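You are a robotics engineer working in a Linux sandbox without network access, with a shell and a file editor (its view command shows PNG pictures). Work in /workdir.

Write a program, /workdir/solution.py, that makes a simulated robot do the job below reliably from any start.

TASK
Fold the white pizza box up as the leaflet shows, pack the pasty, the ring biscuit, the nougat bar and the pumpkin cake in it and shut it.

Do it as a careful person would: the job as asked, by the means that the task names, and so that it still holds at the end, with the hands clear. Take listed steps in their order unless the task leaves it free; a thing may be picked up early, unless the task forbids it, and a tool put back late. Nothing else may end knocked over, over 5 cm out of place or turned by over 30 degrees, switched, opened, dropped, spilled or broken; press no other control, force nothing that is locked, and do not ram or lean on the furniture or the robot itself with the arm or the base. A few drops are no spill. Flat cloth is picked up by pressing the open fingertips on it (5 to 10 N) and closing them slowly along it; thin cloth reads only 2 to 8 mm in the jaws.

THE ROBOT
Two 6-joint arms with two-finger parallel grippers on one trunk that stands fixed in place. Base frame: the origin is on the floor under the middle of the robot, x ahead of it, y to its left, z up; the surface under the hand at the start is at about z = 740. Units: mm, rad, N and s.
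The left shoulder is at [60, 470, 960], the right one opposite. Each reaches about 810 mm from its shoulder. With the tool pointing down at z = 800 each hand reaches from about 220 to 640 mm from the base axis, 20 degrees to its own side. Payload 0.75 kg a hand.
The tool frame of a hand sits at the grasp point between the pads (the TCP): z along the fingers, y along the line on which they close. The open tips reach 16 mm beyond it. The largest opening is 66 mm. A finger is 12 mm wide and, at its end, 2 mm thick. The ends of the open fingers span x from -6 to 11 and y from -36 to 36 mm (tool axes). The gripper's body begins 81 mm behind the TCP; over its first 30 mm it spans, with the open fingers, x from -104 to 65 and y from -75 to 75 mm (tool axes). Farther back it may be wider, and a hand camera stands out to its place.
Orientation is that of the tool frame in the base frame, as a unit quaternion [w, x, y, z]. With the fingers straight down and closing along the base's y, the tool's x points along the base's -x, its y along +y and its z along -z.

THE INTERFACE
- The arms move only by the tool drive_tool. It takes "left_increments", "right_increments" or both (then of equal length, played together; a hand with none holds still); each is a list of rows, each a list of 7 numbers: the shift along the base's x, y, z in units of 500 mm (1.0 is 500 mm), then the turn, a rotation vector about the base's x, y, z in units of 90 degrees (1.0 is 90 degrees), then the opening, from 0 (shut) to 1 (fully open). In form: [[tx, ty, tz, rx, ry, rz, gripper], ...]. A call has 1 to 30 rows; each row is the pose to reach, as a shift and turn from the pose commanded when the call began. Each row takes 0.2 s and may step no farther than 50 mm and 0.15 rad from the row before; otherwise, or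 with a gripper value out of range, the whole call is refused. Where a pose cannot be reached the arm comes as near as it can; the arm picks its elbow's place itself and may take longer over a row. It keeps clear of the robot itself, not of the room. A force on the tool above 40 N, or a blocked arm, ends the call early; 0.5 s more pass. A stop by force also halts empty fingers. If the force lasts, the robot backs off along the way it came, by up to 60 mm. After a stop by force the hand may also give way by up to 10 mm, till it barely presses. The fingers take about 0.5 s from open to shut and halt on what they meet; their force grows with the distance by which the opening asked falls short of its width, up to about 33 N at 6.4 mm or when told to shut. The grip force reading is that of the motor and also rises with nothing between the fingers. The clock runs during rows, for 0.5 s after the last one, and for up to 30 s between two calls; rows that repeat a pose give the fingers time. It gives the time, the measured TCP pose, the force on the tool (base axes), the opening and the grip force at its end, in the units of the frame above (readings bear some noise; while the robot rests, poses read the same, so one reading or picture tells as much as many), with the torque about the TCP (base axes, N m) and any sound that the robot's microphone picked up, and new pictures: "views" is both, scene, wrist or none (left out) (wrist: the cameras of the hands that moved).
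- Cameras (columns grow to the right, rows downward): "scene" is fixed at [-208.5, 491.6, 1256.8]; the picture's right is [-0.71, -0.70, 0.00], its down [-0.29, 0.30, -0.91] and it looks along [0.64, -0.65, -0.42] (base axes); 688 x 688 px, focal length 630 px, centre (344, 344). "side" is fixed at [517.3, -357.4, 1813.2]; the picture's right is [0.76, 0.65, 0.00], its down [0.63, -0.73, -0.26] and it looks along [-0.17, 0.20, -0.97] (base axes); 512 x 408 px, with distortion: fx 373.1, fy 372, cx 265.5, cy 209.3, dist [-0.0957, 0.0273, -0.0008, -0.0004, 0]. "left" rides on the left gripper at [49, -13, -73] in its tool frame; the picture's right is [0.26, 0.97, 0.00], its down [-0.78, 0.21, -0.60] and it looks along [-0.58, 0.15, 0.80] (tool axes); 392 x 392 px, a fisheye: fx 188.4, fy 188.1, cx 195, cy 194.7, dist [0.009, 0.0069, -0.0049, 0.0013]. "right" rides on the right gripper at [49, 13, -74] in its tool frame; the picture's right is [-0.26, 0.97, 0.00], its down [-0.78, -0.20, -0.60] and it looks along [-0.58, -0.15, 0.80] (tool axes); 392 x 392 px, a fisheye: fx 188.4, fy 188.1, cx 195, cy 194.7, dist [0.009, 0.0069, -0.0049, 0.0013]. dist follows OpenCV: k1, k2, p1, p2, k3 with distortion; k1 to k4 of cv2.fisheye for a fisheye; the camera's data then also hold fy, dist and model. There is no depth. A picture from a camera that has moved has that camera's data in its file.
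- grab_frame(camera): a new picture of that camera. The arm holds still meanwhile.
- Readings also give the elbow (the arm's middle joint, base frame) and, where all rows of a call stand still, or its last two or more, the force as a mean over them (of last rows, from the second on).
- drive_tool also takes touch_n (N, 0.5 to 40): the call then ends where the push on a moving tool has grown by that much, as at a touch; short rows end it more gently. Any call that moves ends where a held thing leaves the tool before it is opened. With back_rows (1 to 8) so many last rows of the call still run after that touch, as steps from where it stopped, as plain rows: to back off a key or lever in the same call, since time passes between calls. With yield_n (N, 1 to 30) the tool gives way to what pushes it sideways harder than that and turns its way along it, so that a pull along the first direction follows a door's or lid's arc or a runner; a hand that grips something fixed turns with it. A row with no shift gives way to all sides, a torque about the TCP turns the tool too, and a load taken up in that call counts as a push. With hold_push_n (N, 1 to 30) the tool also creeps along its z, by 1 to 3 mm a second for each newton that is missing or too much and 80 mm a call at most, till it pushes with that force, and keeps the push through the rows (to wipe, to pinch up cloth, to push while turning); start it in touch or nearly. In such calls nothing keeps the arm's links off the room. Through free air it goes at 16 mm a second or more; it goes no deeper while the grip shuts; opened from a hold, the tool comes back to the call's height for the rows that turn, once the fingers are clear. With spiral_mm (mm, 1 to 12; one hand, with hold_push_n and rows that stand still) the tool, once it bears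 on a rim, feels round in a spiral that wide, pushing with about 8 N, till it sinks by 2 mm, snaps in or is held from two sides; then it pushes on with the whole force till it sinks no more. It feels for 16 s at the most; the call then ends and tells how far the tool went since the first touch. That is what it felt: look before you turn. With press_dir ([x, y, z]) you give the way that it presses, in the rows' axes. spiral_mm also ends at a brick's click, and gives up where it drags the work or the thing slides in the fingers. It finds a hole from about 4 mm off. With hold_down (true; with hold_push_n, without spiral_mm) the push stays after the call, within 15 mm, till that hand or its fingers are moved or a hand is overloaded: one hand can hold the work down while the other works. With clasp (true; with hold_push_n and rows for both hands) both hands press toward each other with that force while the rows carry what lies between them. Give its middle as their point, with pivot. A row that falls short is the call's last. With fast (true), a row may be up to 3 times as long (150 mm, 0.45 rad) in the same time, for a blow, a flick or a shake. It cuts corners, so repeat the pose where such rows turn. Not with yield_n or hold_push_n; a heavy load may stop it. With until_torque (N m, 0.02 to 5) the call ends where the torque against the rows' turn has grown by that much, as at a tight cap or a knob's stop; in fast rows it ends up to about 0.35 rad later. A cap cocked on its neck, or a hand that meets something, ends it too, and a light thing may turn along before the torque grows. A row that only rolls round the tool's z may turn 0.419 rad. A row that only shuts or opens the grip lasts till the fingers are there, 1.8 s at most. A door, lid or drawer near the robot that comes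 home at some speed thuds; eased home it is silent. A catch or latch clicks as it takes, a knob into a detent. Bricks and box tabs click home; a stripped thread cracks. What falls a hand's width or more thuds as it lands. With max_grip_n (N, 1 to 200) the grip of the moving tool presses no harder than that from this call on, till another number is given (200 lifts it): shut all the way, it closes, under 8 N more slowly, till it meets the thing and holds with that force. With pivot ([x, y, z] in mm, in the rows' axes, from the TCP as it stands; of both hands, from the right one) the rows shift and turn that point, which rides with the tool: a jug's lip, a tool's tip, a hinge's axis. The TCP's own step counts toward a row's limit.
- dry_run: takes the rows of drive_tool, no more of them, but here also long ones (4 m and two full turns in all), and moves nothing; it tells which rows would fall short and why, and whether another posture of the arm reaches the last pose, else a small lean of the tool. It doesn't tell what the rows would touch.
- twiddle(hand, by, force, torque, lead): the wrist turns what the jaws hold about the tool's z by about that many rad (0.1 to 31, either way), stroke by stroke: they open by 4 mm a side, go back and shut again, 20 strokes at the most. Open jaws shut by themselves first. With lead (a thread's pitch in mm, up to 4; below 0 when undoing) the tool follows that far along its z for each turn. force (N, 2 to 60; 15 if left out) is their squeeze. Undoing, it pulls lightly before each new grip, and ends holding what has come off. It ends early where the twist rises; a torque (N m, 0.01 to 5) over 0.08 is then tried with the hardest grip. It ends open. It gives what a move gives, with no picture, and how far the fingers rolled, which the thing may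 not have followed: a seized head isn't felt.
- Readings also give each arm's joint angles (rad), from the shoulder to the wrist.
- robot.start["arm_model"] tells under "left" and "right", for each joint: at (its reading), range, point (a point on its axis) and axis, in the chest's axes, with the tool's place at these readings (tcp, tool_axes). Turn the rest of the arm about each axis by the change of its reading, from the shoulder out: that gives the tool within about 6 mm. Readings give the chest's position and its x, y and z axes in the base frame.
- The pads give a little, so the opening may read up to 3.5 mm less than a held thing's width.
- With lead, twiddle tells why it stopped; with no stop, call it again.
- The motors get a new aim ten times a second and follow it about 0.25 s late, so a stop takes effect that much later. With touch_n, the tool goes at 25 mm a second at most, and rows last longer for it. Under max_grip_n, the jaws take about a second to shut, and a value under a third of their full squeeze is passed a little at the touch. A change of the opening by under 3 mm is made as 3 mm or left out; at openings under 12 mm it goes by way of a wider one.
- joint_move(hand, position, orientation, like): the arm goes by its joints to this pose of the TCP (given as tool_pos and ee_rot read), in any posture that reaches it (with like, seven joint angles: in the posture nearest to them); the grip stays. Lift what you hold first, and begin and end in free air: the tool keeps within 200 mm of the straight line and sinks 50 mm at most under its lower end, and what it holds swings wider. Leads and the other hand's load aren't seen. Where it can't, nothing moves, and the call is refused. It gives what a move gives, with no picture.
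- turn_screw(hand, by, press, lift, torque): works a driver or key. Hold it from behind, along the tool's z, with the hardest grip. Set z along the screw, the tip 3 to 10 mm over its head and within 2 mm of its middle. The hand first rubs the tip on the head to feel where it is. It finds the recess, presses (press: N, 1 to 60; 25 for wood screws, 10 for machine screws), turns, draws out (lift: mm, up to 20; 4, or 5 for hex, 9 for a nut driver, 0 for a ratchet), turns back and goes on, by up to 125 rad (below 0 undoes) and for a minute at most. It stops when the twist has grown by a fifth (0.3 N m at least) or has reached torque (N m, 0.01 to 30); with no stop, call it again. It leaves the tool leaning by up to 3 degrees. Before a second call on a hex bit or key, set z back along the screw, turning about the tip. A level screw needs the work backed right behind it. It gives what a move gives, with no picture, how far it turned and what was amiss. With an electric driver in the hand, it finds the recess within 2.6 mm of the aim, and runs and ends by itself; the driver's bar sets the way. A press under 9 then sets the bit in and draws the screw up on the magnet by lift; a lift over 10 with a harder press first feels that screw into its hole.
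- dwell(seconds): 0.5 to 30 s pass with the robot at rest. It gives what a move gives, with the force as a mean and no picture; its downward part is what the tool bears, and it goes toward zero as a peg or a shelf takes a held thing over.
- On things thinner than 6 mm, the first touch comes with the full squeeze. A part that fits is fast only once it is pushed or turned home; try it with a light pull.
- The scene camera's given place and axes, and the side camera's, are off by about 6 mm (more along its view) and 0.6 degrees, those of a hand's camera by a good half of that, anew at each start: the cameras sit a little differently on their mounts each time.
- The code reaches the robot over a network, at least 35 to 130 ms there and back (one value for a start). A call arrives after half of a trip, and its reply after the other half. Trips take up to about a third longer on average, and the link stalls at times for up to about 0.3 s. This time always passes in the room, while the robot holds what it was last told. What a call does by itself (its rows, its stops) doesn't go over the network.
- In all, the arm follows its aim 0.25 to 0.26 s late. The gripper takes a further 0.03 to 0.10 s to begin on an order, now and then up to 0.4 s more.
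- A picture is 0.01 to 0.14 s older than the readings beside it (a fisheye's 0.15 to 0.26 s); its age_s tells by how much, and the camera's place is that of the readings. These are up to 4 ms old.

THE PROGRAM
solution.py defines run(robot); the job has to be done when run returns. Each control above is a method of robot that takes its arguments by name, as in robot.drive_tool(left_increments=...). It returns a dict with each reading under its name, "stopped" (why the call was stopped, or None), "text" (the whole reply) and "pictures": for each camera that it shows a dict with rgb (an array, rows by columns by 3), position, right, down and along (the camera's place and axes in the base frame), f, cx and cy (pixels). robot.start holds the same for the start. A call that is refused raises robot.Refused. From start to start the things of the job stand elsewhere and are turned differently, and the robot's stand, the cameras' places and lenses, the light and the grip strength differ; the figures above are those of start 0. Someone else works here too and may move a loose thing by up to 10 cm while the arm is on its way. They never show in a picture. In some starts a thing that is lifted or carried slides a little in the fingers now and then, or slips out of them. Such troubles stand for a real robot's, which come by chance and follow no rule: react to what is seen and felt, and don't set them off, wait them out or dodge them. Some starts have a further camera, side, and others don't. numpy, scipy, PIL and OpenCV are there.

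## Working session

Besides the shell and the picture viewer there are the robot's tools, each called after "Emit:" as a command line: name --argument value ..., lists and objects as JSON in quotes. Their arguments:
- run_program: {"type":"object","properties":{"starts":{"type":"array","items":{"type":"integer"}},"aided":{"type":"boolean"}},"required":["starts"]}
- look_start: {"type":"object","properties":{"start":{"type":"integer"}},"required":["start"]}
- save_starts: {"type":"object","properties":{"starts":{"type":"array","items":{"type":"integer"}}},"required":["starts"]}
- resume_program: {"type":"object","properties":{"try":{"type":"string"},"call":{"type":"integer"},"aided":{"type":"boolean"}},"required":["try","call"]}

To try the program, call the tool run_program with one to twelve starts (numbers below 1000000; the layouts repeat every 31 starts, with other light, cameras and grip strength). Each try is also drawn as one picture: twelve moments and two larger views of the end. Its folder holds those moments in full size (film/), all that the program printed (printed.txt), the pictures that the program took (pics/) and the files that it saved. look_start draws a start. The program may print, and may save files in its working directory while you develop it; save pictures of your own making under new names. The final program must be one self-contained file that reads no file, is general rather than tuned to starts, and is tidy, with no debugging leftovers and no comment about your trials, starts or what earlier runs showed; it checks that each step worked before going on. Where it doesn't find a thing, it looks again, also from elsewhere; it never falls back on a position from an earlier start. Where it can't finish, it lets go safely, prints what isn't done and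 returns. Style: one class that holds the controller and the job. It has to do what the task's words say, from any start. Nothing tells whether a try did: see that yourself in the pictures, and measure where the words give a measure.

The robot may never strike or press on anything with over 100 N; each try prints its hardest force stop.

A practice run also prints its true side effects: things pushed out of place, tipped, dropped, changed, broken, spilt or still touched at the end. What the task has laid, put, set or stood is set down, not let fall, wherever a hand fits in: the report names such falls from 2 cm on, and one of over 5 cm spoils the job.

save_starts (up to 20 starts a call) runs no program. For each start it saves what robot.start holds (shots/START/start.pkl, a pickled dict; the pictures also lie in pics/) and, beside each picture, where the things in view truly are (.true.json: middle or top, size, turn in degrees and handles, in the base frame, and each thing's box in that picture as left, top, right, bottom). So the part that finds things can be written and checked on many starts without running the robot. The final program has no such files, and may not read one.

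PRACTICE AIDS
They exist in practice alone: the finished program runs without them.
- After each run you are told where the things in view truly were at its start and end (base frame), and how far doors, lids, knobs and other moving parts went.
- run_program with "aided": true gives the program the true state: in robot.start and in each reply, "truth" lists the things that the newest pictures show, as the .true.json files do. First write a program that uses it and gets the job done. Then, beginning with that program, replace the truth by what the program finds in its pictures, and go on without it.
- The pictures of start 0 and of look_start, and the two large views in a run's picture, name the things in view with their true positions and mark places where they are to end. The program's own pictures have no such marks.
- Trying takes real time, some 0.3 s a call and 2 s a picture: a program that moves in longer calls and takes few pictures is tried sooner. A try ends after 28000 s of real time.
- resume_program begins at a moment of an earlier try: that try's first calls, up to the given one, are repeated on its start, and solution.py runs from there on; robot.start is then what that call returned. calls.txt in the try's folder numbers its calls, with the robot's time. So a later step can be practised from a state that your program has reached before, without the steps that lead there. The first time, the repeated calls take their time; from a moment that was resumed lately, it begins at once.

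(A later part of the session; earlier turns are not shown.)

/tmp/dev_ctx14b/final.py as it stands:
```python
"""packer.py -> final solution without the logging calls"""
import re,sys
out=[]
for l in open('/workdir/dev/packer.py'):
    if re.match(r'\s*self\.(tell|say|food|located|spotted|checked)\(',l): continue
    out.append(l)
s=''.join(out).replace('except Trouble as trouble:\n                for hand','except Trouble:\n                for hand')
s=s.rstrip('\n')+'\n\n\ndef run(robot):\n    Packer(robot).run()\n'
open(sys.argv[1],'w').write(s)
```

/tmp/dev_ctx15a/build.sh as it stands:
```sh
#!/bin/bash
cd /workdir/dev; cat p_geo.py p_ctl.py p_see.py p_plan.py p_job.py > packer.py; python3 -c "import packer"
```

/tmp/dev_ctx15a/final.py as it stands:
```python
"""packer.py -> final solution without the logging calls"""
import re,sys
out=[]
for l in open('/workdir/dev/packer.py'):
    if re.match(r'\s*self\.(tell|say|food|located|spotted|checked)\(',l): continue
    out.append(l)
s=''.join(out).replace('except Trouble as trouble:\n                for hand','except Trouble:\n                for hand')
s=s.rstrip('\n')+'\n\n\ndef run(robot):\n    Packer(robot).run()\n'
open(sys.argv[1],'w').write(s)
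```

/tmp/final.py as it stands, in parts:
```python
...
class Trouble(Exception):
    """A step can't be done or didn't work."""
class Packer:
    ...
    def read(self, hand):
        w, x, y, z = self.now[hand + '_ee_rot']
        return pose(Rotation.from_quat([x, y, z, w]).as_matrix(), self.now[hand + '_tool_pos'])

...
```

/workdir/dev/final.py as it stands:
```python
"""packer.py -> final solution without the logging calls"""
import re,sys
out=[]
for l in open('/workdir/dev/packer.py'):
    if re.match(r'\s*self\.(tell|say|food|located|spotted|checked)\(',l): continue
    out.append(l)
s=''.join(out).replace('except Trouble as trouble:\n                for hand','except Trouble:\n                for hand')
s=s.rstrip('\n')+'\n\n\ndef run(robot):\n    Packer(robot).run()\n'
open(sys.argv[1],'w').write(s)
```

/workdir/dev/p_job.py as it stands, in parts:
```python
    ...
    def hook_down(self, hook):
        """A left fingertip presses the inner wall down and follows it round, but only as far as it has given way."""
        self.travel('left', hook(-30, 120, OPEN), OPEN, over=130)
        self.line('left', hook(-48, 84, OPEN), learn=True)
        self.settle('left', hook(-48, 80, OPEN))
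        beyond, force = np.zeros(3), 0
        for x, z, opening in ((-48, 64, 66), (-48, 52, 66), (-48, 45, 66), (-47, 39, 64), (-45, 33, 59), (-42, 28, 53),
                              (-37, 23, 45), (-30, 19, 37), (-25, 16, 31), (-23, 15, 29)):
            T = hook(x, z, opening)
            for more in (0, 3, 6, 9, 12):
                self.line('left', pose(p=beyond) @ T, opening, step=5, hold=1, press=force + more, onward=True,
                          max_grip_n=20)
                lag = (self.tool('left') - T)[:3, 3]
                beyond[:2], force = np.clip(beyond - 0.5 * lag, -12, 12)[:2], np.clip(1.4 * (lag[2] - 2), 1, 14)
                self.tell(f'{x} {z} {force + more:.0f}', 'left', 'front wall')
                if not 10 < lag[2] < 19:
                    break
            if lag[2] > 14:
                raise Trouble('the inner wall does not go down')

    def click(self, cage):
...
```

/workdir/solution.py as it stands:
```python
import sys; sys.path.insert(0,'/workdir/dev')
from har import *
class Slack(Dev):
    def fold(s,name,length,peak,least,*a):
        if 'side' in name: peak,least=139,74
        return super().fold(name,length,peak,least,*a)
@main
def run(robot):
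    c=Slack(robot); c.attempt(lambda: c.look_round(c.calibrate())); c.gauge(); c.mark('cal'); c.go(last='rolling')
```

Emit:
run_program --starts '[1002,355,364,357,380,313]' --aided true

```text
start 1002: the program ran to its end; ended at 1242 s after 512 calls; force stops 0; side effects: none; picture: runs/102_start1002/film.png
truly, at the start (base frame, mm): white pizza box middle [394.0, -94.0, 741.0], turned -175.0 degrees; pasty middle [403.0, 208.0, 754.0], turned 116.0 degrees; white pizza box inside top [394.0, -96.0, 742.0], turned -175.0 degrees; ring biscuit middle [479.0, 225.0, 753.0], turned 112.0 degrees; nougat bar middle [536.0, 267.0, 753.0], turned 109.0 degrees; pumpkin cake middle [593.0, 279.0, 754.0], turned 114.0 degrees; baking sheet middle [495.0, 244.0, 744.0], turned 112.0 degrees; white pizza box right front ear middle [268.0, 18.0, 741.0], turned to -0.0 degrees (shut 90.0, open 0.0); white pizza box right side middle [278.0, -104.0, 741.0], turned to 0.0 degrees (shut 90.0, open 0.0); white pizza box front wall middle [384.0, 26.0, 741.0], turned to -0.0 degrees (shut 90.0, open 0.0); white pizza box inner wall middle [380.0, 82.0, 741.0], turned to 0.0 degrees (shut 90.0, open 0.0); white pizza box wall top middle [382.0, 54.0, 741.0], turned to -0.0 degrees (shut 90.0, open 0.0); white pizza box right back ear middle [288.0, -224.0, 741.0], turned to 0.0 degrees (shut 90.0, open 0.0); white pizza box back wall middle [404.0, -215.0, 741.0], turned to -0.0 degrees (shut 90.0, open 0.0); white pizza box left front ear middle [500.0, 37.0, 741.0], turned to -0.0 degrees (shut 90.0, open 0.0); white pizza box left side middle [510.0, -85.0, 741.0], turned to 0.0 degrees (shut 90.0, open 0.0)
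truly, at the end (base frame, mm): white pizza box middle [393.0, -202.0, 741.0], turned 179.0 degrees; pasty middle [403.0, 208.0, 754.0], turned 116.0 degrees; white pizza box inside top [393.0, -203.0, 743.0], turned 179.0 degrees; ring biscuit middle [479.0, 225.0, 753.0], turned 112.0 degrees; nougat bar middle [536.0, 267.0, 753.0], turned 109.0 degrees; pumpkin cake middle [593.0, 279.0, 754.0], turned 114.0 degrees; white pizza box wall top middle [395.0, -109.0, 792.0], turned to 84.2 degrees (shut 90.0, open 0.0); white pizza box left front ear middle [457.0, -110.0, 767.0], turned to 89.6 degrees (shut 90.0, open 0.0); white pizza box inner wall middle [395.0, -112.0, 767.0], turned to 95.0 degrees (shut 90.0, open 0.0); white pizza box front wall middle [395.0, -106.0, 767.0], turned to 89.5 degrees (shut 90.0, open 0.0); white pizza box right front ear middle [332.0, -108.0, 767.0], turned to 89.6 degrees (shut 90.0, open 0.0); white pizza box left side middle [485.0, -203.0, 767.0], turned to 88.9 degrees (shut 90.0, open 0.0); white pizza box right side middle [302.0, -200.0, 767.0], turned to 88.9 degrees (shut 90.0, open 0.0); white pizza box left back ear middle [456.0, -297.0, 767.0], turned to 86.1 degrees (shut 90.0, open 0.0); box leaflet middle [669.0, -123.0, 873.0], turned -84.0 degrees; white pizza box right back ear middle [327.0, -297.0, 767.0], turned to 81.5 degrees (shut 90.0, open 0.0)
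truly, parts that move: white pizza box right front ear turns from 90 (shut) to 0 (open) degrees: -0 at the start, -0 to 148.7 on the way, 89.6 at the end; white pizza box right side turns from 90 (shut) to 0 (open) degrees: 0 at the start, 0 to 131.3 on the way, 88.9 at the end; white pizza box front wall turns from 90 (shut) to 0 (open) degrees: -0 at the start, -0.1 to 90.8 on the way, 89.5 at the end; white pizza box inner wall turns from 90 (shut) to 0 (open) degrees: 0 at the start, -0.1 to 106.9 on the way, 95 at the end; white pizza box wall top turns from 90 (shut) to 0 (open) degrees: -0 at the start, -0 to 147.8 on the way, 84.2 at the end; white pizza box right back ear turns from 90 (shut) to 0 (open) degrees: 0 at the start, 0 to 141 on the way, 81.5 at the end; white pizza box back wall turns from 90 (shut) to 0 (open) degrees: -0 at the start, -2.8 to 0.2 on the way, -0 at the end; white pizza box left front ear turns from 90 (shut) to 0 (open) degrees: -0 at the start, -6.6 to 147.2 on the way, 89.6 at the end

start 355: the program ran to its end; ended at 1225 s after 540 calls; force stops 0; side effects: none; picture: runs/102_start355/film.png
truly, at the start (base frame, mm): white pizza box middle [368.0, -240.0, 741.0], turned 178.0 degrees; pasty middle [555.0, 115.0, 754.0], turned -79.0 degrees; white pizza box inside top [368.0, -241.0, 742.0], turned 178.0 degrees; ring biscuit middle [477.0, 117.0, 753.0], turned -83.0 degrees; nougat bar middle [412.0, 91.0, 753.0], turned -86.0 degrees; pumpkin cake middle [353.0, 94.0, 754.0], turned -81.0 degrees; white pizza box front wall middle [373.0, -119.0, 741.0], turned to -0.0 degrees (shut 90.0, open 0.0); white pizza box wall top middle [374.0, -91.0, 741.0], turned to -0.0 degrees (shut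 90.0, open 0.0); baking sheet middle [457.0, 103.0, 744.0], turned -83.0 degrees; white pizza box inner wall middle [375.0, -63.0, 741.0], turned to 0.0 degrees (shut 90.0, open 0.0); white pizza box right front ear middle [257.0, -113.0, 741.0], turned to -0.0 degrees (shut 90.0, open 0.0); white pizza box right side middle [252.0, -235.0, 741.0], turned to -0.0 degrees (shut 90.0, open 0.0); white pizza box left front ear middle [489.0, -122.0, 741.0], turned to -0.0 degrees (shut 90.0, open 0.0); white pizza box left side middle [485.0, -244.0, 741.0], turned to 0.0 degrees (shut 90.0, open 0.0); white pizza box back wall middle [363.0, -361.0, 741.0], turned to -0.0 degrees (shut 90.0, open 0.0); white pizza box right back ear middle [247.0, -355.0, 741.0], turned to 0.0 degrees (shut 90.0, open 0.0)
truly, at the end (base frame, mm): white pizza box middle [409.0, -183.0, 741.0], turned 180.0 degrees; pasty middle [555.0, 115.0, 754.0], turned -79.0 degrees; white pizza box inside top [409.0, -184.0, 742.0], turned 180.0 degrees; ring biscuit middle [477.0, 117.0, 753.0], turned -83.0 degrees; nougat bar middle [412.0, 91.0, 753.0], turned -86.0 degrees; pumpkin cake middle [353.0, 94.0, 754.0], turned -81.0 degrees; white pizza box wall top middle [409.0, -89.0, 792.0], turned to 83.9 degrees (shut 90.0, open 0.0); white pizza box left front ear middle [472.0, -90.0, 767.0], turned to 89.6 degrees (shut 90.0, open 0.0); white pizza box inner wall middle [409.0, -93.0, 768.0], turned to 95.3 degrees (shut 90.0, open 0.0); white pizza box front wall middle [409.0, -87.0, 767.0], turned to 89.5 degrees (shut 90.0, open 0.0); white pizza box right front ear middle [347.0, -89.0, 767.0], turned to 89.6 degrees (shut 90.0, open 0.0); white pizza box left side middle [501.0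, -183.0, 767.0], turned to 88.9 degrees (shut 90.0, open 0.0); white pizza box right side middle [317.0, -182.0, 767.0], turned to 88.8 degrees (shut 90.0, open 0.0); white pizza box left back ear middle [473.0, -277.0, 767.0], turned to 86.3 degrees (shut 90.0, open 0.0); baking sheet middle [457.0, 103.0, 744.0], turned -83.0 degrees; white pizza box right back ear middle [344.0, -279.0, 767.0], turned to 81.1 degrees (shut 90.0, open 0.0)
truly, parts that move: white pizza box front wall turns from 90 (shut) to 0 (open) degrees: -0 at the start, -0.1 to 90.8 on the way, 89.5 at the end; white pizza box wall top turns from 90 (shut) to 0 (open) degrees: -0 at the start, -0 to 151.6 on the way, 83.9 at the end; white pizza box inner wall turns from 90 (shut) to 0 (open) degrees: 0 at the start, 0 to 112 on the way, 95.3 at the end; white pizza box right front ear turns from 90 (shut) to 0 (open) degrees: -0 at the start, -0 to 145.3 on the way, 89.6 at the end; white pizza box right side turns from 90 (shut) to 0 (open) degrees: -0 at the start, -0 to 132.1 on the way, 88.8 at the end; white pizza box left front ear turns from 90 (shut) to 0 (open) degrees: -0 at the start, -3.4 to 146.2 on the way, 89.6 at the end; white pizza box left side turns from 90 (shut) to 0 (open) degrees: 0 at the start, 0 to 137.4 on the way, 88.9 at the end; white pizza box back wall turns from 90 (shut) to 0 (open) degrees: -0 at the start, -2.6 to 0.1 on the way, -0 at the end

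start 364: the program ran to its end; ended at 1237 s after 512 calls; force stops 0; side effects: none; picture: runs/102_start364/film.png
truly, at the start (base frame, mm): white pizza box middle [460.0, -211.0, 741.0], turned 176.0 degrees; pasty middle [418.0, 89.0, 754.0], turned -174.0 degrees; white pizza box inside top [460.0, -212.0, 742.0], turned 176.0 degrees; ring biscuit middle [427.0, 167.0, 753.0], turned -178.0 degrees; nougat bar middle [406.0, 234.0, 753.0], turned 179.0 degrees; pumpkin cake middle [414.0, 292.0, 754.0], turned -176.0 degrees; baking sheet middle [414.0, 188.0, 744.0], turned -178.0 degrees; white pizza box right front ear middle [352.0, -82.0, 741.0], turned to -0.0 degrees (shut 90.0, open 0.0); white pizza box right side middle [344.0, -204.0, 741.0], turned to 0.0 degrees (shut 90.0, open 0.0); white pizza box front wall middle [468.0, -90.0, 741.0], turned to -0.0 degrees (shut 90.0, open 0.0); white pizza box wall top middle [470.0, -62.0, 741.0], turned to -0.0 degrees (shut 90.0, open 0.0); white pizza box inner wall middle [471.0, -35.0, 741.0], turned to 0.0 degrees (shut 90.0, open 0.0); white pizza box right back ear middle [336.0, -324.0, 741.0], turned to 0.0 degrees (shut 90.0, open 0.0); white pizza box back wall middle [452.0, -332.0, 741.0], turned to -0.0 degrees (shut 90.0, open 0.0); white pizza box left front ear middle [584.0, -97.0, 741.0], turned to -0.0 degrees (shut 90.0, open 0.0)
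truly, at the end (base frame, mm): white pizza box middle [409.0, -202.0, 741.0], turned 178.0 degrees; pasty middle [418.0, 89.0, 754.0], turned -174.0 degrees; white pizza box inside top [409.0, -203.0, 742.0], turned 178.0 degrees; ring biscuit middle [427.0, 167.0, 753.0], turned -178.0 degrees; nougat bar middle [406.0, 234.0, 753.0], turned 179.0 degrees; pumpkin cake middle [414.0, 292.0, 754.0], turned -176.0 degrees; white pizza box wall top middle [412.0, -109.0, 792.0], turned to 84.6 degrees (shut 90.0, open 0.0); white pizza box left front ear middle [474.0, -111.0, 767.0], turned to 89.6 degrees (shut 90.0, open 0.0); white pizza box inner wall middle [412.0, -112.0, 767.0], turned to 94.5 degrees (shut 90.0, open 0.0); white pizza box front wall middle [412.0, -106.0, 767.0], turned to 89.5 degrees (shut 90.0, open 0.0); white pizza box left side middle [501.0, -205.0, 767.0], turned to 88.9 degrees (shut 90.0, open 0.0); white pizza box right side middle [317.0, -199.0, 767.0], turned to 88.9 degrees (shut 90.0, open 0.0); white pizza box left back ear middle [470.0, -299.0, 767.0], turned to 85.9 degrees (shut 90.0, open 0.0); white pizza box right back ear middle [341.0, -297.0, 767.0], turned to 81.6 degrees (shut 90.0, open 0.0); white pizza box back wall middle [405.0, -323.0, 741.0], turned to -0.0 degrees (shut 90.0, open 0.0); baking sheet middle [414.0, 188.0, 744.0], turned -178.0 degrees
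truly, parts that move: white pizza box right front ear turns from 90 (shut) to 0 (open) degrees: -0 at the start, -0 to 149.7 on the way, 89.6 at the end; white pizza box right side turns from 90 (shut) to 0 (open) degrees: 0 at the start, 0 to 133.3 on the way, 88.9 at the end; white pizza box front wall turns from 90 (shut) to 0 (open) degrees: -0 at the start, -0.1 to 91 on the way, 89.5 at the end; white pizza box wall top turns from 90 (shut) to 0 (open) degrees: -0 at the start, -0 to 146.6 on the way, 84.6 at the end; white pizza box inner wall turns from 90 (shut) to 0 (open) degrees: 0 at the start, 0 to 107.1 on the way, 94.5 at the end; white pizza box right back ear turns from 90 (shut) to 0 (open) degrees: 0 at the start, 0 to 141.3 on the way, 81.6 at the end; white pizza box back wall turns from 90 (shut) to 0 (open) degrees: -0 at the start, -2.7 to 0.2 on the way, -0 at the end; white pizza box left front ear turns from 90 (shut) to 0 (open) degrees: -0 at the start, -1.2 to 145.2 on the way, 89.6 at the end

start 357: the program ran to its end; ended at 1267 s after 542 calls; force stops 0; side effects: none; picture: runs/102_start357/film.png
truly, at the start (base frame, mm): white pizza box middle [389.0, -174.0, 741.0], turned 174.0 degrees; pasty middle [442.0, 247.0, 754.0], turned 84.0 degrees; white pizza box inside top [389.0, -175.0, 742.0], turned 174.0 degrees; ring biscuit middle [516.0, 222.0, 753.0], turned 80.0 degrees; nougat bar middle [586.0, 228.0, 753.0], turned 77.0 degrees; pumpkin cake middle [641.0, 209.0, 754.0], turned 82.0 degrees; white pizza box front wall middle [401.0, -53.0, 741.0], turned to -0.0 degrees (shut 90.0, open 0.0); white pizza box wall top middle [404.0, -25.0, 741.0], turned to -0.0 degrees (shut 90.0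, open 0.0); white pizza box right front ear middle [286.0, -40.0, 741.0], turned to -0.0 degrees (shut 90.0, open 0.0); white pizza box inner wall middle [407.0, 2.0, 741.0], turned to -0.0 degrees (shut 90.0, open 0.0); white pizza box right side middle [273.0, -162.0, 741.0], turned to 0.0 degrees (shut 90.0, open 0.0); white pizza box left front ear middle [517.0, -64.0, 741.0], turned to -0.0 degrees (shut 90.0, open 0.0); baking sheet middle [539.0, 230.0, 744.0], turned 80.0 degrees; white pizza box left side middle [505.0, -186.0, 741.0], turned to 0.0 degrees (shut 90.0, open 0.0); white pizza box back wall middle [377.0, -294.0, 741.0], turned to -0.0 degrees (shut 90.0, open 0.0); white pizza box right back ear middle [261.0, -282.0, 741.0], turned to 0.0 degrees (shut 90.0, open 0.0)
truly, at the end (base frame, mm): white pizza box middle [401.0, -197.0, 741.0], turned 176.0 degrees; pasty middle [442.0, 247.0, 754.0], turned 84.0 degrees; white pizza box inside top [401.0, -198.0, 742.0], turned 176.0 degrees; ring biscuit middle [516.0, 222.0, 753.0], turned 80.0 degrees; nougat bar middle [586.0, 228.0, 753.0], turned 77.0 degrees; pumpkin cake middle [641.0, 209.0, 754.0], turned 82.0 degrees; white pizza box wall top middle [408.0, -104.0, 792.0], turned to 83.9 degrees (shut 90.0, open 0.0); white pizza box left front ear middle [470.0, -109.0, 767.0], turned to 89.6 degrees (shut 90.0, open 0.0); white pizza box inner wall middle [407.0, -107.0, 768.0], turned to 95.3 degrees (shut 90.0, open 0.0); white pizza box front wall middle [408.0, -101.0, 767.0], turned to 89.5 degrees (shut 90.0, open 0.0); white pizza box right front ear middle [345.0, -99.0, 767.0], turned to 89.7 degrees (shut 90.0, open 0.0); white pizza box left side middle [492.0, -203.0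, 767.0], turned to 88.9 degrees (shut 90.0, open 0.0); white pizza box right side middle [309.0, -190.0, 767.0], turned to 88.8 degrees (shut 90.0, open 0.0); white pizza box left back ear middle [458.0, -296.0, 767.0], turned to 86.2 degrees (shut 90.0, open 0.0); white pizza box right back ear middle [329.0, -288.0, 767.0], turned to 82.3 degrees (shut 90.0, open 0.0); white pizza box back wall middle [392.0, -317.0, 741.0], turned to 0.0 degrees (shut 90.0, open 0.0)
truly, parts that move: white pizza box front wall turns from 90 (shut) to 0 (open) degrees: -0 at the start, -0.1 to 90.9 on the way, 89.5 at the end; white pizza box wall top turns from 90 (shut) to 0 (open) degrees: -0 at the start, -0 to 148.1 on the way, 83.9 at the end; white pizza box right front ear turns from 90 (shut) to 0 (open) degrees: -0 at the start, -0 to 147.3 on the way, 89.7 at the end; white pizza box inner wall turns from 90 (shut) to 0 (open) degrees: -0 at the start, -0.1 to 111.1 on the way, 95.3 at the end; white pizza box right side turns from 90 (shut) to 0 (open) degrees: 0 at the start, 0 to 131.5 on the way, 88.8 at the end; white pizza box left front ear turns from 90 (shut) to 0 (open) degrees: -0 at the start, -9.1 to 147.9 on the way, 89.6 at the end; white pizza box left side turns from 90 (shut) to 0 (open) degrees: 0 at the start, 0 to 139.8 on the way, 88.9 at the end; white pizza box back wall turns from 90 (shut) to 0 (open) degrees: -0 at the start, -2.6 to 0.1 on the way, 0 at the end

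start 380: the program ran to its end; ended at 1227 s after 525 calls; force stops 0; side effects: none; picture: runs/102_start380/film.png
truly, at the start (base frame, mm): white pizza box middle [334.0, -201.0, 741.0], turned 165.0 degrees; pasty middle [378.0, 140.0, 754.0], turned -159.0 degrees; white pizza box inside top [333.0, -203.0, 742.0], turned 165.0 degrees; ring biscuit middle [368.0, 217.0, 753.0], turned -163.0 degrees; nougat bar middle [331.0, 277.0, 753.0], turned -166.0 degrees; pumpkin cake middle [324.0, 336.0, 754.0], turned -161.0 degrees; white pizza box wall top middle [372.0, -57.0, 741.0], turned to -0.0 degrees (shut 90.0, open 0.0); white pizza box front wall middle [365.0, -84.0, 741.0], turned to -0.0 degrees (shut 90.0, open 0.0); white pizza box inner wall middle [379.0, -30.0, 741.0], turned to 0.0 degrees (shut 90.0, open 0.0); white pizza box right front ear middle [252.0, -54.0, 741.0], turned to -0.0 degrees (shut 90.0, open 0.0); white pizza box left front ear middle [477.0, -113.0, 741.0], turned to -0.0 degrees (shut 90.0, open 0.0); white pizza box right side middle [221.0, -172.0, 741.0], turned to 0.0 degrees (shut 90.0, open 0.0); white pizza box left side middle [447.0, -231.0, 741.0], turned to 0.0 degrees (shut 90.0, open 0.0); baking sheet middle [350.0, 235.0, 744.0], turned -163.0 degrees; white pizza box back wall middle [303.0, -318.0, 741.0], turned to -0.0 degrees (shut 90.0, open 0.0); white pizza box right back ear middle [191.0, -288.0, 741.0], turned to 0.0 degrees (shut 90.0, open 0.0)
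truly, at the end (base frame, mm): white pizza box middle [400.0, -191.0, 741.0], turned 178.0 degrees; pasty middle [378.0, 140.0, 754.0], turned -159.0 degrees; white pizza box inside top [400.0, -192.0, 742.0], turned 178.0 degrees; ring biscuit middle [368.0, 217.0, 753.0], turned -163.0 degrees; nougat bar middle [331.0, 277.0, 753.0], turned -166.0 degrees; pumpkin cake middle [324.0, 336.0, 754.0], turned -161.0 degrees; white pizza box wall top middle [404.0, -98.0, 792.0], turned to 83.7 degrees (shut 90.0, open 0.0); white pizza box left front ear middle [466.0, -100.0, 767.0], turned to 89.6 degrees (shut 90.0, open 0.0); white pizza box inner wall middle [403.0, -101.0, 768.0], turned to 95.4 degrees (shut 90.0, open 0.0); white pizza box front wall middle [404.0, -95.0, 767.0], turned to 89.5 degrees (shut 90.0, open 0.0); white pizza box left side middle [492.0, -194.0, 767.0], turned to 88.9 degrees (shut 90.0, open 0.0); white pizza box right front ear middle [341.0, -96.0, 767.0], turned to 89.6 degrees (shut 90.0, open 0.0); white pizza box right side middle [308.0, -187.0, 767.0], turned to 88.9 degrees (shut 90.0, open 0.0); white pizza box left back ear middle [461.0, -288.0, 767.0], turned to 85.8 degrees (shut 90.0, open 0.0); white pizza box right back ear middle [332.0, -286.0, 767.0], turned to 80.6 degrees (shut 90.0, open 0.0); white pizza box back wall middle [396.0, -312.0, 741.0], turned to 0.0 degrees (shut 90.0, open 0.0)
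truly, parts that move: white pizza box wall top turns from 90 (shut) to 0 (open) degrees: -0 at the start, -0 to 144.6 on the way, 83.7 at the end; white pizza box front wall turns from 90 (shut) to 0 (open) degrees: -0 at the start, -0.1 to 89.8 on the way, 89.5 at the end; white pizza box inner wall turns from 90 (shut) to 0 (open) degrees: 0 at the start, 0 to 108 on the way, 95.4 at the end; white pizza box right front ear turns from 90 (shut) to 0 (open) degrees: -0 at the start, -0 to 146.6 on the way, 89.6 at the end; white pizza box left front ear turns from 90 (shut) to 0 (open) degrees: -0 at the start, -0 to 145.4 on the way, 89.6 at the end; white pizza box right side turns from 90 (shut) to 0 (open) degrees: 0 at the start, 0 to 131.5 on the way, 88.9 at the end; white pizza box left side turns from 90 (shut) to 0 (open) degrees: 0 at the start, 0 to 135 on the way, 88.9 at the end; white pizza box back wall turns from 90 (shut) to 0 (open) degrees: -0 at the start, -2.9 to 0.1 on the way, 0 at the end

start 313: the program ran to its end; ended at 1203 s after 519 calls; force stops 0; side effects: none; picture: runs/102_start313/film.png
truly, at the start (base frame, mm): white pizza box middle [464.0, -303.0, 741.0], turned -160.0 degrees; pasty middle [627.0, 122.0, 754.0], turned -61.0 degrees; white pizza box inside top [465.0, -304.0, 742.0], turned -160.0 degrees; ring biscuit middle [553.0, 101.0, 753.0], turned -65.0 degrees; nougat bar middle [499.0, 56.0, 753.0], turned -68.0 degrees; pumpkin cake middle [442.0, 40.0, 754.0], turned -63.0 degrees; white pizza box right side middle [355.0, -343.0, 741.0], turned to 0.0 degrees (shut 90.0, open 0.0); white pizza box front wall middle [422.0, -189.0, 741.0], turned to -0.0 degrees (shut 90.0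, open 0.0); baking sheet middle [538.0, 81.0, 744.0], turned -65.0 degrees; white pizza box right front ear middle [313.0, -229.0, 741.0], turned to -0.0 degrees (shut 90.0, open 0.0); white pizza box wall top middle [413.0, -163.0, 741.0], turned to -0.0 degrees (shut 90.0, open 0.0); white pizza box back wall middle [506.0, -416.0, 741.0], turned to -0.0 degrees (shut 90.0, open 0.0); white pizza box right back ear middle [397.0, -456.0, 741.0], turned to 0.0 degrees (shut 90.0, open 0.0); white pizza box left side middle [574.0, -262.0, 741.0], turned to 0.0 degrees (shut 90.0, open 0.0); white pizza box inner wall middle [403.0, -137.0, 741.0], turned to 0.0 degrees (shut 90.0, open 0.0); white pizza box left front ear middle [531.0, -148.0, 741.0], turned to -0.0 degrees (shut 90.0, open 0.0)
truly, at the end (base frame, mm): white pizza box middle [401.0, -197.0, 741.0], turned 177.0 degrees; pasty middle [627.0, 122.0, 754.0], turned -61.0 degrees; white pizza box inside top [401.0, -199.0, 742.0], turned 177.0 degrees; ring biscuit middle [553.0, 101.0, 753.0], turned -65.0 degrees; nougat bar middle [499.0, 56.0, 753.0], turned -68.0 degrees; pumpkin cake middle [442.0, 40.0, 754.0], turned -63.0 degrees; white pizza box wall top middle [406.0, -104.0, 792.0], turned to 83.7 degrees (shut 90.0, open 0.0); white pizza box left front ear middle [469.0, -108.0, 767.0], turned to 89.6 degrees (shut 90.0, open 0.0); white pizza box inner wall middle [406.0, -108.0, 768.0], turned to 95.4 degrees (shut 90.0, open 0.0); white pizza box front wall middle [406.0, -101.0, 767.0], turned to 89.5 degrees (shut 90.0, open 0.0); white pizza box right front ear middle [344.0, -101.0, 767.0], turned to 89.6 degrees (shut 90.0, open 0.0); white pizza box left side middle [493.0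, -202.0, 767.0], turned to 88.9 degrees (shut 90.0, open 0.0); white pizza box right side middle [310.0, -192.0, 767.0], turned to 88.9 degrees (shut 90.0, open 0.0); white pizza box left back ear middle [461.0, -295.0, 767.0], turned to 85.3 degrees (shut 90.0, open 0.0); baking sheet middle [538.0, 81.0, 744.0], turned -65.0 degrees; white pizza box right back ear middle [332.0, -290.0, 767.0], turned to 81.7 degrees (shut 90.0, open 0.0)
truly, parts that move: white pizza box right side turns from 90 (shut) to 0 (open) degrees: 0 at the start, 0 to 132.3 on the way, 88.9 at the end; white pizza box front wall turns from 90 (shut) to 0 (open) degrees: -0 at the start, -0.1 to 90.8 on the way, 89.5 at the end; white pizza box right front ear turns from 90 (shut) to 0 (open) degrees: -0 at the start, -0 to 150.4 on the way, 89.6 at the end; white pizza box wall top turns from 90 (shut) to 0 (open) degrees: -0 at the start, -0 to 143.4 on the way, 83.7 at the end; white pizza box back wall turns from 90 (shut) to 0 (open) degrees: -0 at the start, -3.8 to 0.6 on the way, -0 at the end; white pizza box right back ear turns from 90 (shut) to 0 (open) degrees: 0 at the start, 0 to 142 on the way, 81.7 at the end; white pizza box left side turns from 90 (shut) to 0 (open) degrees: 0 at the start, 0 to 133 on the way, 88.9 at the end; white pizza box inner wall turns from 90 (shut) to 0 (open) degrees: 0 at the start, 0 to 110.7 on the way, 95.4 at the end
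```

```bash
cd /workdir; cp /tmp/solution_v1.py solution.py; for k in 1002 355 364 357 380 313; do echo "== $k"; grep "again\|STOP\|TROUBLE" runs/102_start$k/out.txt; sed -n '/^held/,/^upright/p' runs/102_start$k/full.txt | sed 's/ box.*//; s/\] \[[^]]*\] g/] g/' | grep -v "^-48 64\|^-48 45\|^-25\|^-30\|^-47\|STOP" | cut -c1-150; grep -c "^r " runs/102_start$k/full.txt; done
```

```text
== 1002
held [-28.6 -44.5   2.9] g 56.4 0.1 F [-1. -3. 23.] Ls82 Rs78 Lf98 Rf104 F87 A70 B-0
-48 52 1 [-42.4  52.4  47.9] g 66.0 0.1 F [-2.  2.  8.] Ls91 Rs92 Lf100 Rf109 F87 A94 B6
-45 33 13 [-47.7  49.6  45.9] g 60.7 3.9 F [-0. -3. 13.] Ls90 Rs92 Lf99 Rf108 F88 A91 B10
-45 33 15 [-46.7  49.5  45.3] g 62.4 7.8 F [  6. -16.  12.] Ls90 Rs92 Lf98 Rf107 F88 A89 B13
-45 33 17 [-46.4  49.3  44.9] g 62.4 7.4 F [  4. -13.  13.] Ls90 Rs92 Lf98 Rf107 F87 A88 B14
-42 28 14 [-45.5  49.9  44.6] g 55.8 11.3 F [ 2. -8. 16.] Ls90 Rs92 Lf98 Rf106 F87 A87 B16
-42 28 17 [-43.5  50.4  43.9] g 56.1 7.9 F [  4. -15.  14.] Ls90 Rs92 Lf98 Rf105 F87 A85 B20
-42 28 20 [-42.9  50.1  43.2] g 56.1 8.1 F [  4. -13.  14.] Ls90 Rs92 Lf97 Rf104 F87 A84 B22
-42 28 18 [-40.7  50.7  37.9] g 55.8 7.7 F [  4. -11.  14.] Ls88 Rs92 Lf92 Rf102 F88 A68 B48
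-37 23 5 [-36.3  50.5  29.4] g 47.2 6.1 F [-2. -2. 13.] Ls86 Rs92 Lf94 Rf101 F91 A42 B88
-23 15 1 [-22.9  49.5  18.2] g 29.0 4.9 F [-0. -6.  3.] Ls88 Rs88 Lf90 Rf90 F88 A75 B82
upright [-28.5 -44.1   2.1] g 36.6 0.1 F [-4. -1. 16.] Ls89 Rs89 Lf90 Rf90 F88 A86 B73
5
== 355
held [-26.4 -41.8   2.7] g 56.1 0.0 F [-2. -6. 22.] Ls81 Rs76 Lf99 Rf105 F85 A70 B0
-48 52 1 [-42.6  52.7  49.2] g 66.0 0.0 F [ 0. -3.  6.] Ls91 Rs92 Lf102 Rf113 F86 A94 B5
-45 33 14 [-46.5  49.6  47.8] g 60.6 3.8 F [-2.  4. 18.] Ls91 Rs92 Lf101 Rf113 F86 A92 B8
-45 33 17 [-45.9  49.9  47.5] g 62.4 7.8 F [  7. -14.  16.] Ls90 Rs92 Lf101 Rf112 F86 A89 B12
-45 33 20 [-45.6  49.9  47.3] g 63.0 9.2 F [  6. -13.  17.] Ls90 Rs92 Lf101 Rf112 F86 A88 B14
-45 33 22 [-45.6  49.9  46.6] g 63.9 10.1 F [ 10. -19.  20.] Ls90 Rs92 Lf100 Rf111 F86 A87 B15
-45 33 24 [-45.1  50.1  46.3] g 64.2 11.2 F [ 12. -21.  21.] Ls90 Rs92 Lf100 Rf110 F86 A85 B19
-42 28 14 [-44.2  50.2  45.5] g 55.5 12.0 F [ 4. -7. 20.] Ls90 Rs92 Lf99 Rf109 F86 A81 B25
-42 28 17 [-41.5  51.8  45.4] g 55.2 7.5 F [  7. -13.  16.] Ls90 Rs92 Lf99 Rf108 F86 A79 B27
-42 28 20 [-41.3  51.9  44.9] g 55.5 8.0 F [ 4. -9. 18.] Ls90 Rs92 Lf99 Rf108 F86 A78 B29
-42 28 22 [-40.4  52.1  41.5] g 56.4 10.7 F [  5. -11.  24.] Ls86 Rs92 Lf92 Rf107 F87 A59 B54
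-42 28 20 [-39.7  51.9  37.6] g 56.1 10.9 F [ 1. -4. 25.] Ls84 Rs92 Lf92 Rf107 F90 A34 B84
-37 23 14 [-40.1  51.8  37.3] g 48.0 11.6 F [-5.  3. 20.] Ls84 Rs92 Lf94 Rf107 F91 A35 B84
-37 23 17 [-39.7  51.9  36.9] g 48.0 12.2 F [  3. -11.  20.] Ls85 Rs92 Lf94 Rf107 F91 A36 B83
-37 23 20 [-39.4  52.   36.4] g 48.0 11.7 F [  6. -17.  17.] Ls85 Rs92 Lf94 Rf106 F91 A36 B84
-37 23 22 [-39.1  52.2  35.9] g 47.7 11.1 F [  7. -19.  18.] Ls85 Rs92 Lf94 Rf106 F91 A36 B84
-37 23 24 [-38.6  51.8  35.5] g 47.7 11.5 F [  6. -20.  19.] Ls85 Rs92 Lf94 Rf105 F91 A36 B85
-23 15 9 [-26.2  52.   24.7] g 32.1 12.4 F [  2. -12.   7.] Ls86 Rs92 Lf92 Rf96 F91 A37 B107
upright [-27.2 -41.4   1.8] g 37.8 0.1 F [-4.  1. 12.] Ls88 Rs88 Lf90 Rf90 F88 A79 B80
5
== 364
held [-26.5 -45.3   3.1] g 55.4 0.1 F [ 4.  2. 18.] Ls80 Rs79 Lf101 Rf102 F86 A70 B0
-48 52 1 [-43.7  50.9  51.1] g 66.0 0.0 F [-0. -2.  4.] Ls90 Rs90 Lf104 Rf107 F86 A92 B4
-45 33 14 [-47.6  48.3  46.3] g 60.5 4.1 F [-0. -2. 20.] Ls91 Rs92 Lf106 Rf109 F88 A89 B12
-45 33 15 [-46.8  48.6  45.6] g 62.2 8.7 F [  6. -17.  14.] Ls91 Rs92 Lf105 Rf108 F88 A87 B15
-45 33 17 [-46.6  48.6  45. ] g 62.2 9.0 F [  5. -14.  14.] Ls91 Rs92 Lf105 Rf107 F88 A86 B17
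-45 33 19 [-45.1  49.4  44.5] g 62.6 9.5 F [  6. -17.  17.] Ls92 Rs92 Lf104 Rf106 F88 A85 B20
-42 28 14 [-43.2  49.6  43.5] g 54.4 5.1 F [-3.  0. 17.] Ls92 Rs92 Lf104 Rf105 F87 A82 B25
-42 28 17 [-42.6  49.9  42.7] g 55.1 7.4 F [  2. -11.  16.] Ls92 Rs92 Lf103 Rf104 F87 A80 B29
-42 28 8 [-38.2  49.9  32.5] g 55.1 7.7 F [ 1. -9. 17.] Ls92 Rs92 Lf102 Rf102 F91 A42 B84
-37 23 9 [-39.1  47.7  32. ] g 45.9 3.2 F [-7.  5.  8.] Ls92 Rs92 Lf101 Rf101 F90 A49 B77
-23 15 1 [-25.   47.3  15.7] g 28.9 1.8 F [-6.  8.  7.] Ls89 Rs89 Lf90 Rf90 F88 A87 B70
upright [-26.7 -45.3   2.5] g 36.4 0.0 F [-4. -1. 16.] Ls89 Rs89 Lf90 Rf90 F89 A89 B69
5
== 357
held [-26.  -46.5   3.2] g 55.4 0.0 F [ 5.  4. 17.] Ls82 Rs77 Lf97 Rf106 F85 A71 B0
-48 52 1 [-43.7  51.5  49.5] g 66.0 0.0 F [ 1. -3.  4.] Ls90 Rs91 Lf99 Rf114 F86 A93 B4
-45 33 14 [-47.7  48.4  47.1] g 61.6 4.8 F [ 3. -7. 17.] Ls90 Rs92 Lf99 Rf114 F87 A91 B8
-45 33 17 [-46.   49.   47.2] g 63.3 7.8 F [  7. -15.  15.] Ls90 Rs92 Lf98 Rf113 F87 A90 B10
-45 33 19 [-45.6  49.   46.9] g 64.0 9.4 F [  6. -16.  16.] Ls90 Rs92 Lf98 Rf113 F86 A89 B12
-45 33 21 [-45.7  49.   46.5] g 64.6 10.8 F [  2. -11.  20.] Ls90 Rs92 Lf98 Rf112 F86 A88 B14
-45 33 24 [-45.5  49.1  46.3] g 64.2 10.0 F [-1. -5. 20.] Ls90 Rs92 Lf98 Rf112 F86 A87 B15
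-42 28 14 [-45.   49.   46.3] g 55.9 5.2 F [-1.  1. 21.] Ls90 Rs92 Lf97 Rf111 F86 A86 B16
-42 28 17 [-44.9  48.9  46.1] g 55.5 11.2 F [  5. -15.  18.] Ls90 Rs92 Lf97 Rf111 F86 A86 B17
-42 28 20 [-45.   49.1  45.8] g 55.5 11.5 F [  8. -22.  19.] Ls90 Rs92 Lf97 Rf110 F86 A85 B19
-42 28 23 [-44.3  49.2  44.8] g 57.8 9.7 F [  5. -16.  21.] Ls89 Rs92 Lf96 Rf109 F86 A81 B24
-42 28 23 [-41.6  50.   40. ] g 57.8 11.0 F [  3. -16.  19.] Ls86 Rs92 Lf90 Rf108 F88 A53 B61
-37 23 14 [-40.8  49.4  37.8] g 48.4 18.4 F [-7.  2. 19.] Ls85 Rs92 Lf92 Rf108 F90 A38 B79
-37 23 17 [-40.9  49.3  37. ] g 48.1 11.1 F [-10.  10.  27.] Ls85 Rs92 Lf95 Rf108 F91 A37 B80
-37 23 20 [-40.9  49.4  36.6] g 48.1 11.9 F [-7.  3. 28.] Ls85 Rs92 Lf95 Rf108 F91 A38 B79
-37 23 23 [-40.7  49.4  36.2] g 48.1 11.5 F [-4. -2. 32.] Ls85 Rs92 Lf95 Rf107 F91 A39 B79
-37 23 25 [-40.6  49.3  35.8] g 48.1 11.1 F [-5. -3. 32.] Ls86 Rs92 Lf95 Rf107 F91 A40 B79
-23 15 8 [-27.2  48.8  24.2] g 32.2 11.5 F [-2. -7.  8.] Ls86 Rs92 Lf92 Rf96 F91 A37 B108
upright [-29.3 -45.9   2.1] g 38.2 0.2 F [-4. -0. 16.] Ls88 Rs88 Lf90 Rf90 F88 A78 B79
5
== 380
held [-21.8 -45.5   2.7] g 55.4 0.0 F [ 1. -1. 20.] Ls79 Rs78 Lf93 Rf94 F80 A70 B0
-48 52 1 [-49.3  48.7  46.3] g 65.9 0.4 F [  3. -11.   7.] Ls91 Rs91 Lf98 Rf100 F80 A93 B11
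-45 33 9 [-51.7  44.9  42.6] g 62.1 18.2 F [-2. -0. 12.] Ls90 Rs91 Lf97 Rf99 F80 A92 B12
-42 28 1 [-47.2  45.4  28.9] g 55.0 11.7 F [ 0. -9. 10.] Ls90 Rs92 Lf92 Rf96 F82 A56 B67
-37 23 1 [-45.7  45.5  27.9] g 53.1 17.2 F [-1. -3. 10.] Ls88 Rs92 Lf89 Rf96 F82 A48 B77
-23 15 1 [-23.5  43.5  15.2] g 27.8 4.0 F [-1. -0.  4.] Ls87 Rs87 Lf90 Rf90 F89 A59 B98
upright [-22.8 -45.5   2. ] g 38.1 0.0 F [-6.  0. 14.] Ls88 Rs88 Lf90 Rf90 F89 A74 B88
5
== 313
held [-25.9 -46.    2. ] g 57.0 0.0 F [ 2. -0. 20.] Ls78 Rs80 Lf99 Rf96 F83 A69 B0
-48 52 1 [-43.4  49.5  50. ] g 66.0 0.0 F [ 0. -4.  6.] Ls91 Rs91 Lf105 Rf102 F84 A96 B5
-45 33 13 [-44.1  47.8  46. ] g 59.7 3.7 F [-0. -4. 15.] Ls92 Rs92 Lf103 Rf102 F84 A90 B16
-45 33 16 [-42.7  48.2  46.4] g 61.0 7.9 F [  6. -15.  12.] Ls92 Rs92 Lf103 Rf101 F84 A89 B18
-45 33 19 [-42.2  48.6  45.8] g 60.9 7.2 F [  4. -12.  14.] Ls92 Rs92 Lf103 Rf101 F84 A87 B21
-45 33 21 [-41.7  48.8  45. ] g 61.0 7.7 F [  6. -13.  16.] Ls92 Rs92 Lf103 Rf101 F84 A84 B24
-45 33 22 [-41.   48.9  43.8] g 61.2 8.2 F [ 3. -6. 19.] Ls92 Rs92 Lf102 Rf101 F85 A80 B30
-42 28 10 [-39.6  49.   38. ] g 54.0 3.8 F [-3.  2. 16.] Ls92 Rs87 Lf102 Rf92 F87 A55 B65
-37 23 12 [-38.2  49.   34.7] g 46.2 7.0 F [  2. -11.  14.] Ls92 Rs85 Lf102 Rf92 F90 A44 B81
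-37 23 12 [-37.   49.   32.4] g 46.4 8.2 F [  6. -18.  10.] Ls92 Rs85 Lf102 Rf93 F91 A38 B89
-23 15 9 [-27.   49.1  25.1] g 31.9 17.4 F [  5. -16.   6.] Ls92 Rs86 Lf96 Rf92 F91 A37 B108
upright [-28.1 -46.2   1.2] g 36.1 0.2 F [-6.  0. 16.] Ls89 Rs89 Lf90 Rf90 F88 A82 B77
5
```

```bash
cd /workdir/dev; python - <<'E'
s=open('p_job.py').read()
old="""                if not 10 < lag[2] < 19:
                    break
            if lag[2] > 14:
                raise Trouble('the inner wall does not go down')
"""
new="""                if lag[2] > 21:
                    raise Trouble('the inner wall does not go down')
                if lag[2] < 10:
                    break
"""
assert old in s
s=s.replace(old,new)
open('p_job.py','w').write(s)
E
sh build.sh; python final.py /tmp/final.py; awk 'length>120 {print FILENAME":"FNR": "$0}' p_geo.py p_ctl.py p_see.py p_plan.py p_job.py | grep -v "self.say\|self.tell"
```

```text
p_geo.py:413:     return {sign: [T for name, (*_, place) in FOODS.items() for T in laying(name, sign * (30 if place[1] < 0 else 21), place)
p_geo.py:500:     dull = [name for name in ('wall top', 'inner wall') if inv(T @ poses[name])[2, 3] < 1 and angles.get('inner wall', 0) < 80]
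p_geo.py:687:         around = cv2.dilate(inside, cv2.getStructuringElement(cv2.MORPH_ELLIPSE, (2 * int(band / cell) + 1,) * 2)) - inside
p_geo.py:688:         score = cv2.filter2D(np.float32(np.nan_to_num(image)), -1, np.float32(inside / inside.sum() - around / around.sum()),
p_ctl.py:209:                 path = [pose(T[:3, :3] @ rx(-np.sign(T[2, 2]) * roll * s), foot) @ pose(p=[0, np.sign(roll) * g / 2, 0] - TIP)
p_see.py:143:         """Views from these frames above the table, or from as near as the hand gets, each with it turned another way."""
p_see.py:179:         front = self.doubt.get('front wall', 0) > 3       # its angle shows well only from outside, against the lid's place
p_see.py:223:         """Notes where a food lies outside the box, if the views show it within reach of a place; says whether they do."""
p_plan.py:58:             np.max([self.room_for_hand(hand, boxes, poses) for poses in ways.values()], 0) for hand, ways in work.items()])
p_plan.py:66:                     or any(self.best_way(hand, boxes[i], ways)[0] < min(room[i] - 1, 10) for hand, ways in work.items())):
p_plan.py:70:                 margin, grip = self.best_way('right', self.box, {key: [M @ T for M in moves] for key, T in grips.items()})
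p_job.py:63:             self.follow(hand, [at(*step) for step in zip(leans, widths)], [widths[-1] - (6 if flat else 4)] * len(leans),
p_job.py:93:             self.follow('left', [scoop(*step) for step in ((60, 9), (56, 6), (51, 5), (46, 5), (43, 6), (42, 9))], press=0)
p_job.py:100:             self.follow('left', [scoop(*step) for step in ((15, 42), (32, 38), (50, 34), (70, 40), (95, 80), (120, 130))],
p_job.py:135:             self.land('right', partial(self.on_box(straddling, name, inside, turn, slant=slant), -1.9, OPEN), OPEN, PRESS, high)
p_job.py:316:         """Slides the tray toward a target, the left fingertips pressed on a free spot that makes it turn as it should."""
p_job.py:353:             if name not in self.foods and self.find_foods([name]) and name in self.find_foods(FOODS.keys() - self.packed):
p_job.py:461:         """The left hand bends the flap in and keeps it so, while the right one lowers the lid till the flap is inside."""
p_job.py:491:         ways = {turn: [behind_lid(turn, *step) for step in ((265, 170), *way[::4], way[10], (-43, 72))] for turn in (1, -1)}
p_job.py:509:         self.follow('right', [behind(-55 + 0.5 * z, 53 + z, -30) for z in (0, 2, 4, 7, 10, 20, 40, 60, 90, 120)], onward=True)
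```

```bash
cd /workdir/dev; ls; cat build.sh; wc -l p_*.py; diff /workdir/solution.py /tmp/final.py
```

```text
__pycache__
base.py
build.sh
cam.py
ctl.py
exp.py
f.sh
fake.py
final.py
foods.pkl
geo.py
har.py
id_004_start1.pkl
id_004_start4.pkl
kin.py
l1.png
lay.py
lint.py
m1.png
m2.png
m3.png
maps.pkl
mont.py
o.sh
old_job.py
ops.py
ov.py
p_ctl.py
p_geo.py
p_job.py
p_plan.py
p_see.py
packer.py
show.py
solution_v1.txt
summ.py
t1.py
t10.py
t11.py
t12.py
t13.py
t14.py
t15.py
t16.py
t17.py
t18.py
t19.py
t2.py
t20.py
t21.py
t22.py
t23.py
t24.py
t25.py
t26.py
t27.py
t28.py
t29.py
t3.py
t30.py
t31.py
t32.py
t33.py
t34.py
t35.py
t36.py
t37.py
t38.py
t39.py
t4.py
t40.py
t41.py
t42.py
t43.py
t44.py
t45.py
t46.py
t47.py
t5.py
t6.py
t7.py
t8.py
t9.py
v.png
v.py
vis.py
#!/bin/bash
cd /workdir/dev; cat p_geo.py p_ctl.py p_see.py p_plan.py p_job.py > packer.py; python3 -c "import packer"
   220 p_ctl.py
   825 p_geo.py
   576 p_job.py
   114 p_plan.py
   246 p_see.py
  1981 total
1590,1601c1590
<         self.travel('left', hook(-30, 120, OPEN), OPEN, over=130)
<         self.line('left', hook(-48, 84, OPEN), learn=True)
<         self.settle('left', hook(-48, 80, OPEN))
<         beyond, force = np.zeros(3), 0
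<         for x, z, opening in ((-48, 64, 66), (-48, 52, 66), (-48, 45, 66), (-47, 39, 64), (-45, 33, 59), (-42, 28, 53),
<                               (-37, 23, 45), (-30, 19, 37), (-25, 16, 31), (-23, 15, 29)):
<             T = hook(x, z, opening)
<             self.line('left', pose(p=beyond) @ T, opening, step=5, hold=1, press=force, onward=True, max_grip_n=20)
<             lag = (self.tool('left') - T)[:3, 3]
<             beyond[:2], force = np.clip(beyond - 0.5 * lag, -12, 12)[:2], np.clip(1.4 * (lag[2] - 2), 1, 17)
<         if lag[2] > 22:
<             raise Trouble('the inner wall does not go down')
---
>         self.hook_down(hook)
1612a1602,1620
>     def hook_down(self, hook):
>         """A left fingertip presses the inner wall down and follows it round, but only as far as it has given way."""
>         self.travel('left', hook(-30, 120, OPEN), OPEN, over=130)
>         self.line('left', hook(-48, 84, OPEN), learn=True)
>         self.settle('left', hook(-48, 80, OPEN))
>         beyond, force = np.zeros(3), 0
>         for x, z, opening in ((-48, 64, 66), (-48, 52, 66), (-48, 45, 66), (-47, 39, 64), (-45, 33, 59), (-42, 28, 53),
>                               (-37, 23, 45), (-30, 19, 37), (-25, 16, 31), (-23, 15, 29)):
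>             T = hook(x, z, opening)
>             for more in (0, 3, 6, 9, 12):
>                 self.line('left', pose(p=beyond) @ T, opening, step=5, hold=1, press=force + more, onward=True,
>                           max_grip_n=20)
>                 lag = (self.tool('left') - T)[:3, 3]
>                 beyond[:2], force = np.clip(beyond - 0.5 * lag, -12, 12)[:2], np.clip(1.4 * (lag[2] - 2), 1, 14)
>                 if lag[2] > 21:
>                     raise Trouble('the inner wall does not go down')
>                 if lag[2] < 10:
>                     break
> 
1889c1897
<             yield f'folding the {side} up', partial(self.fold, side, WALL, 143, 78.5, 10)
---
>             yield f'folding the {side} up', partial(self.fold, side, WALL, 146, 82, 10)
```

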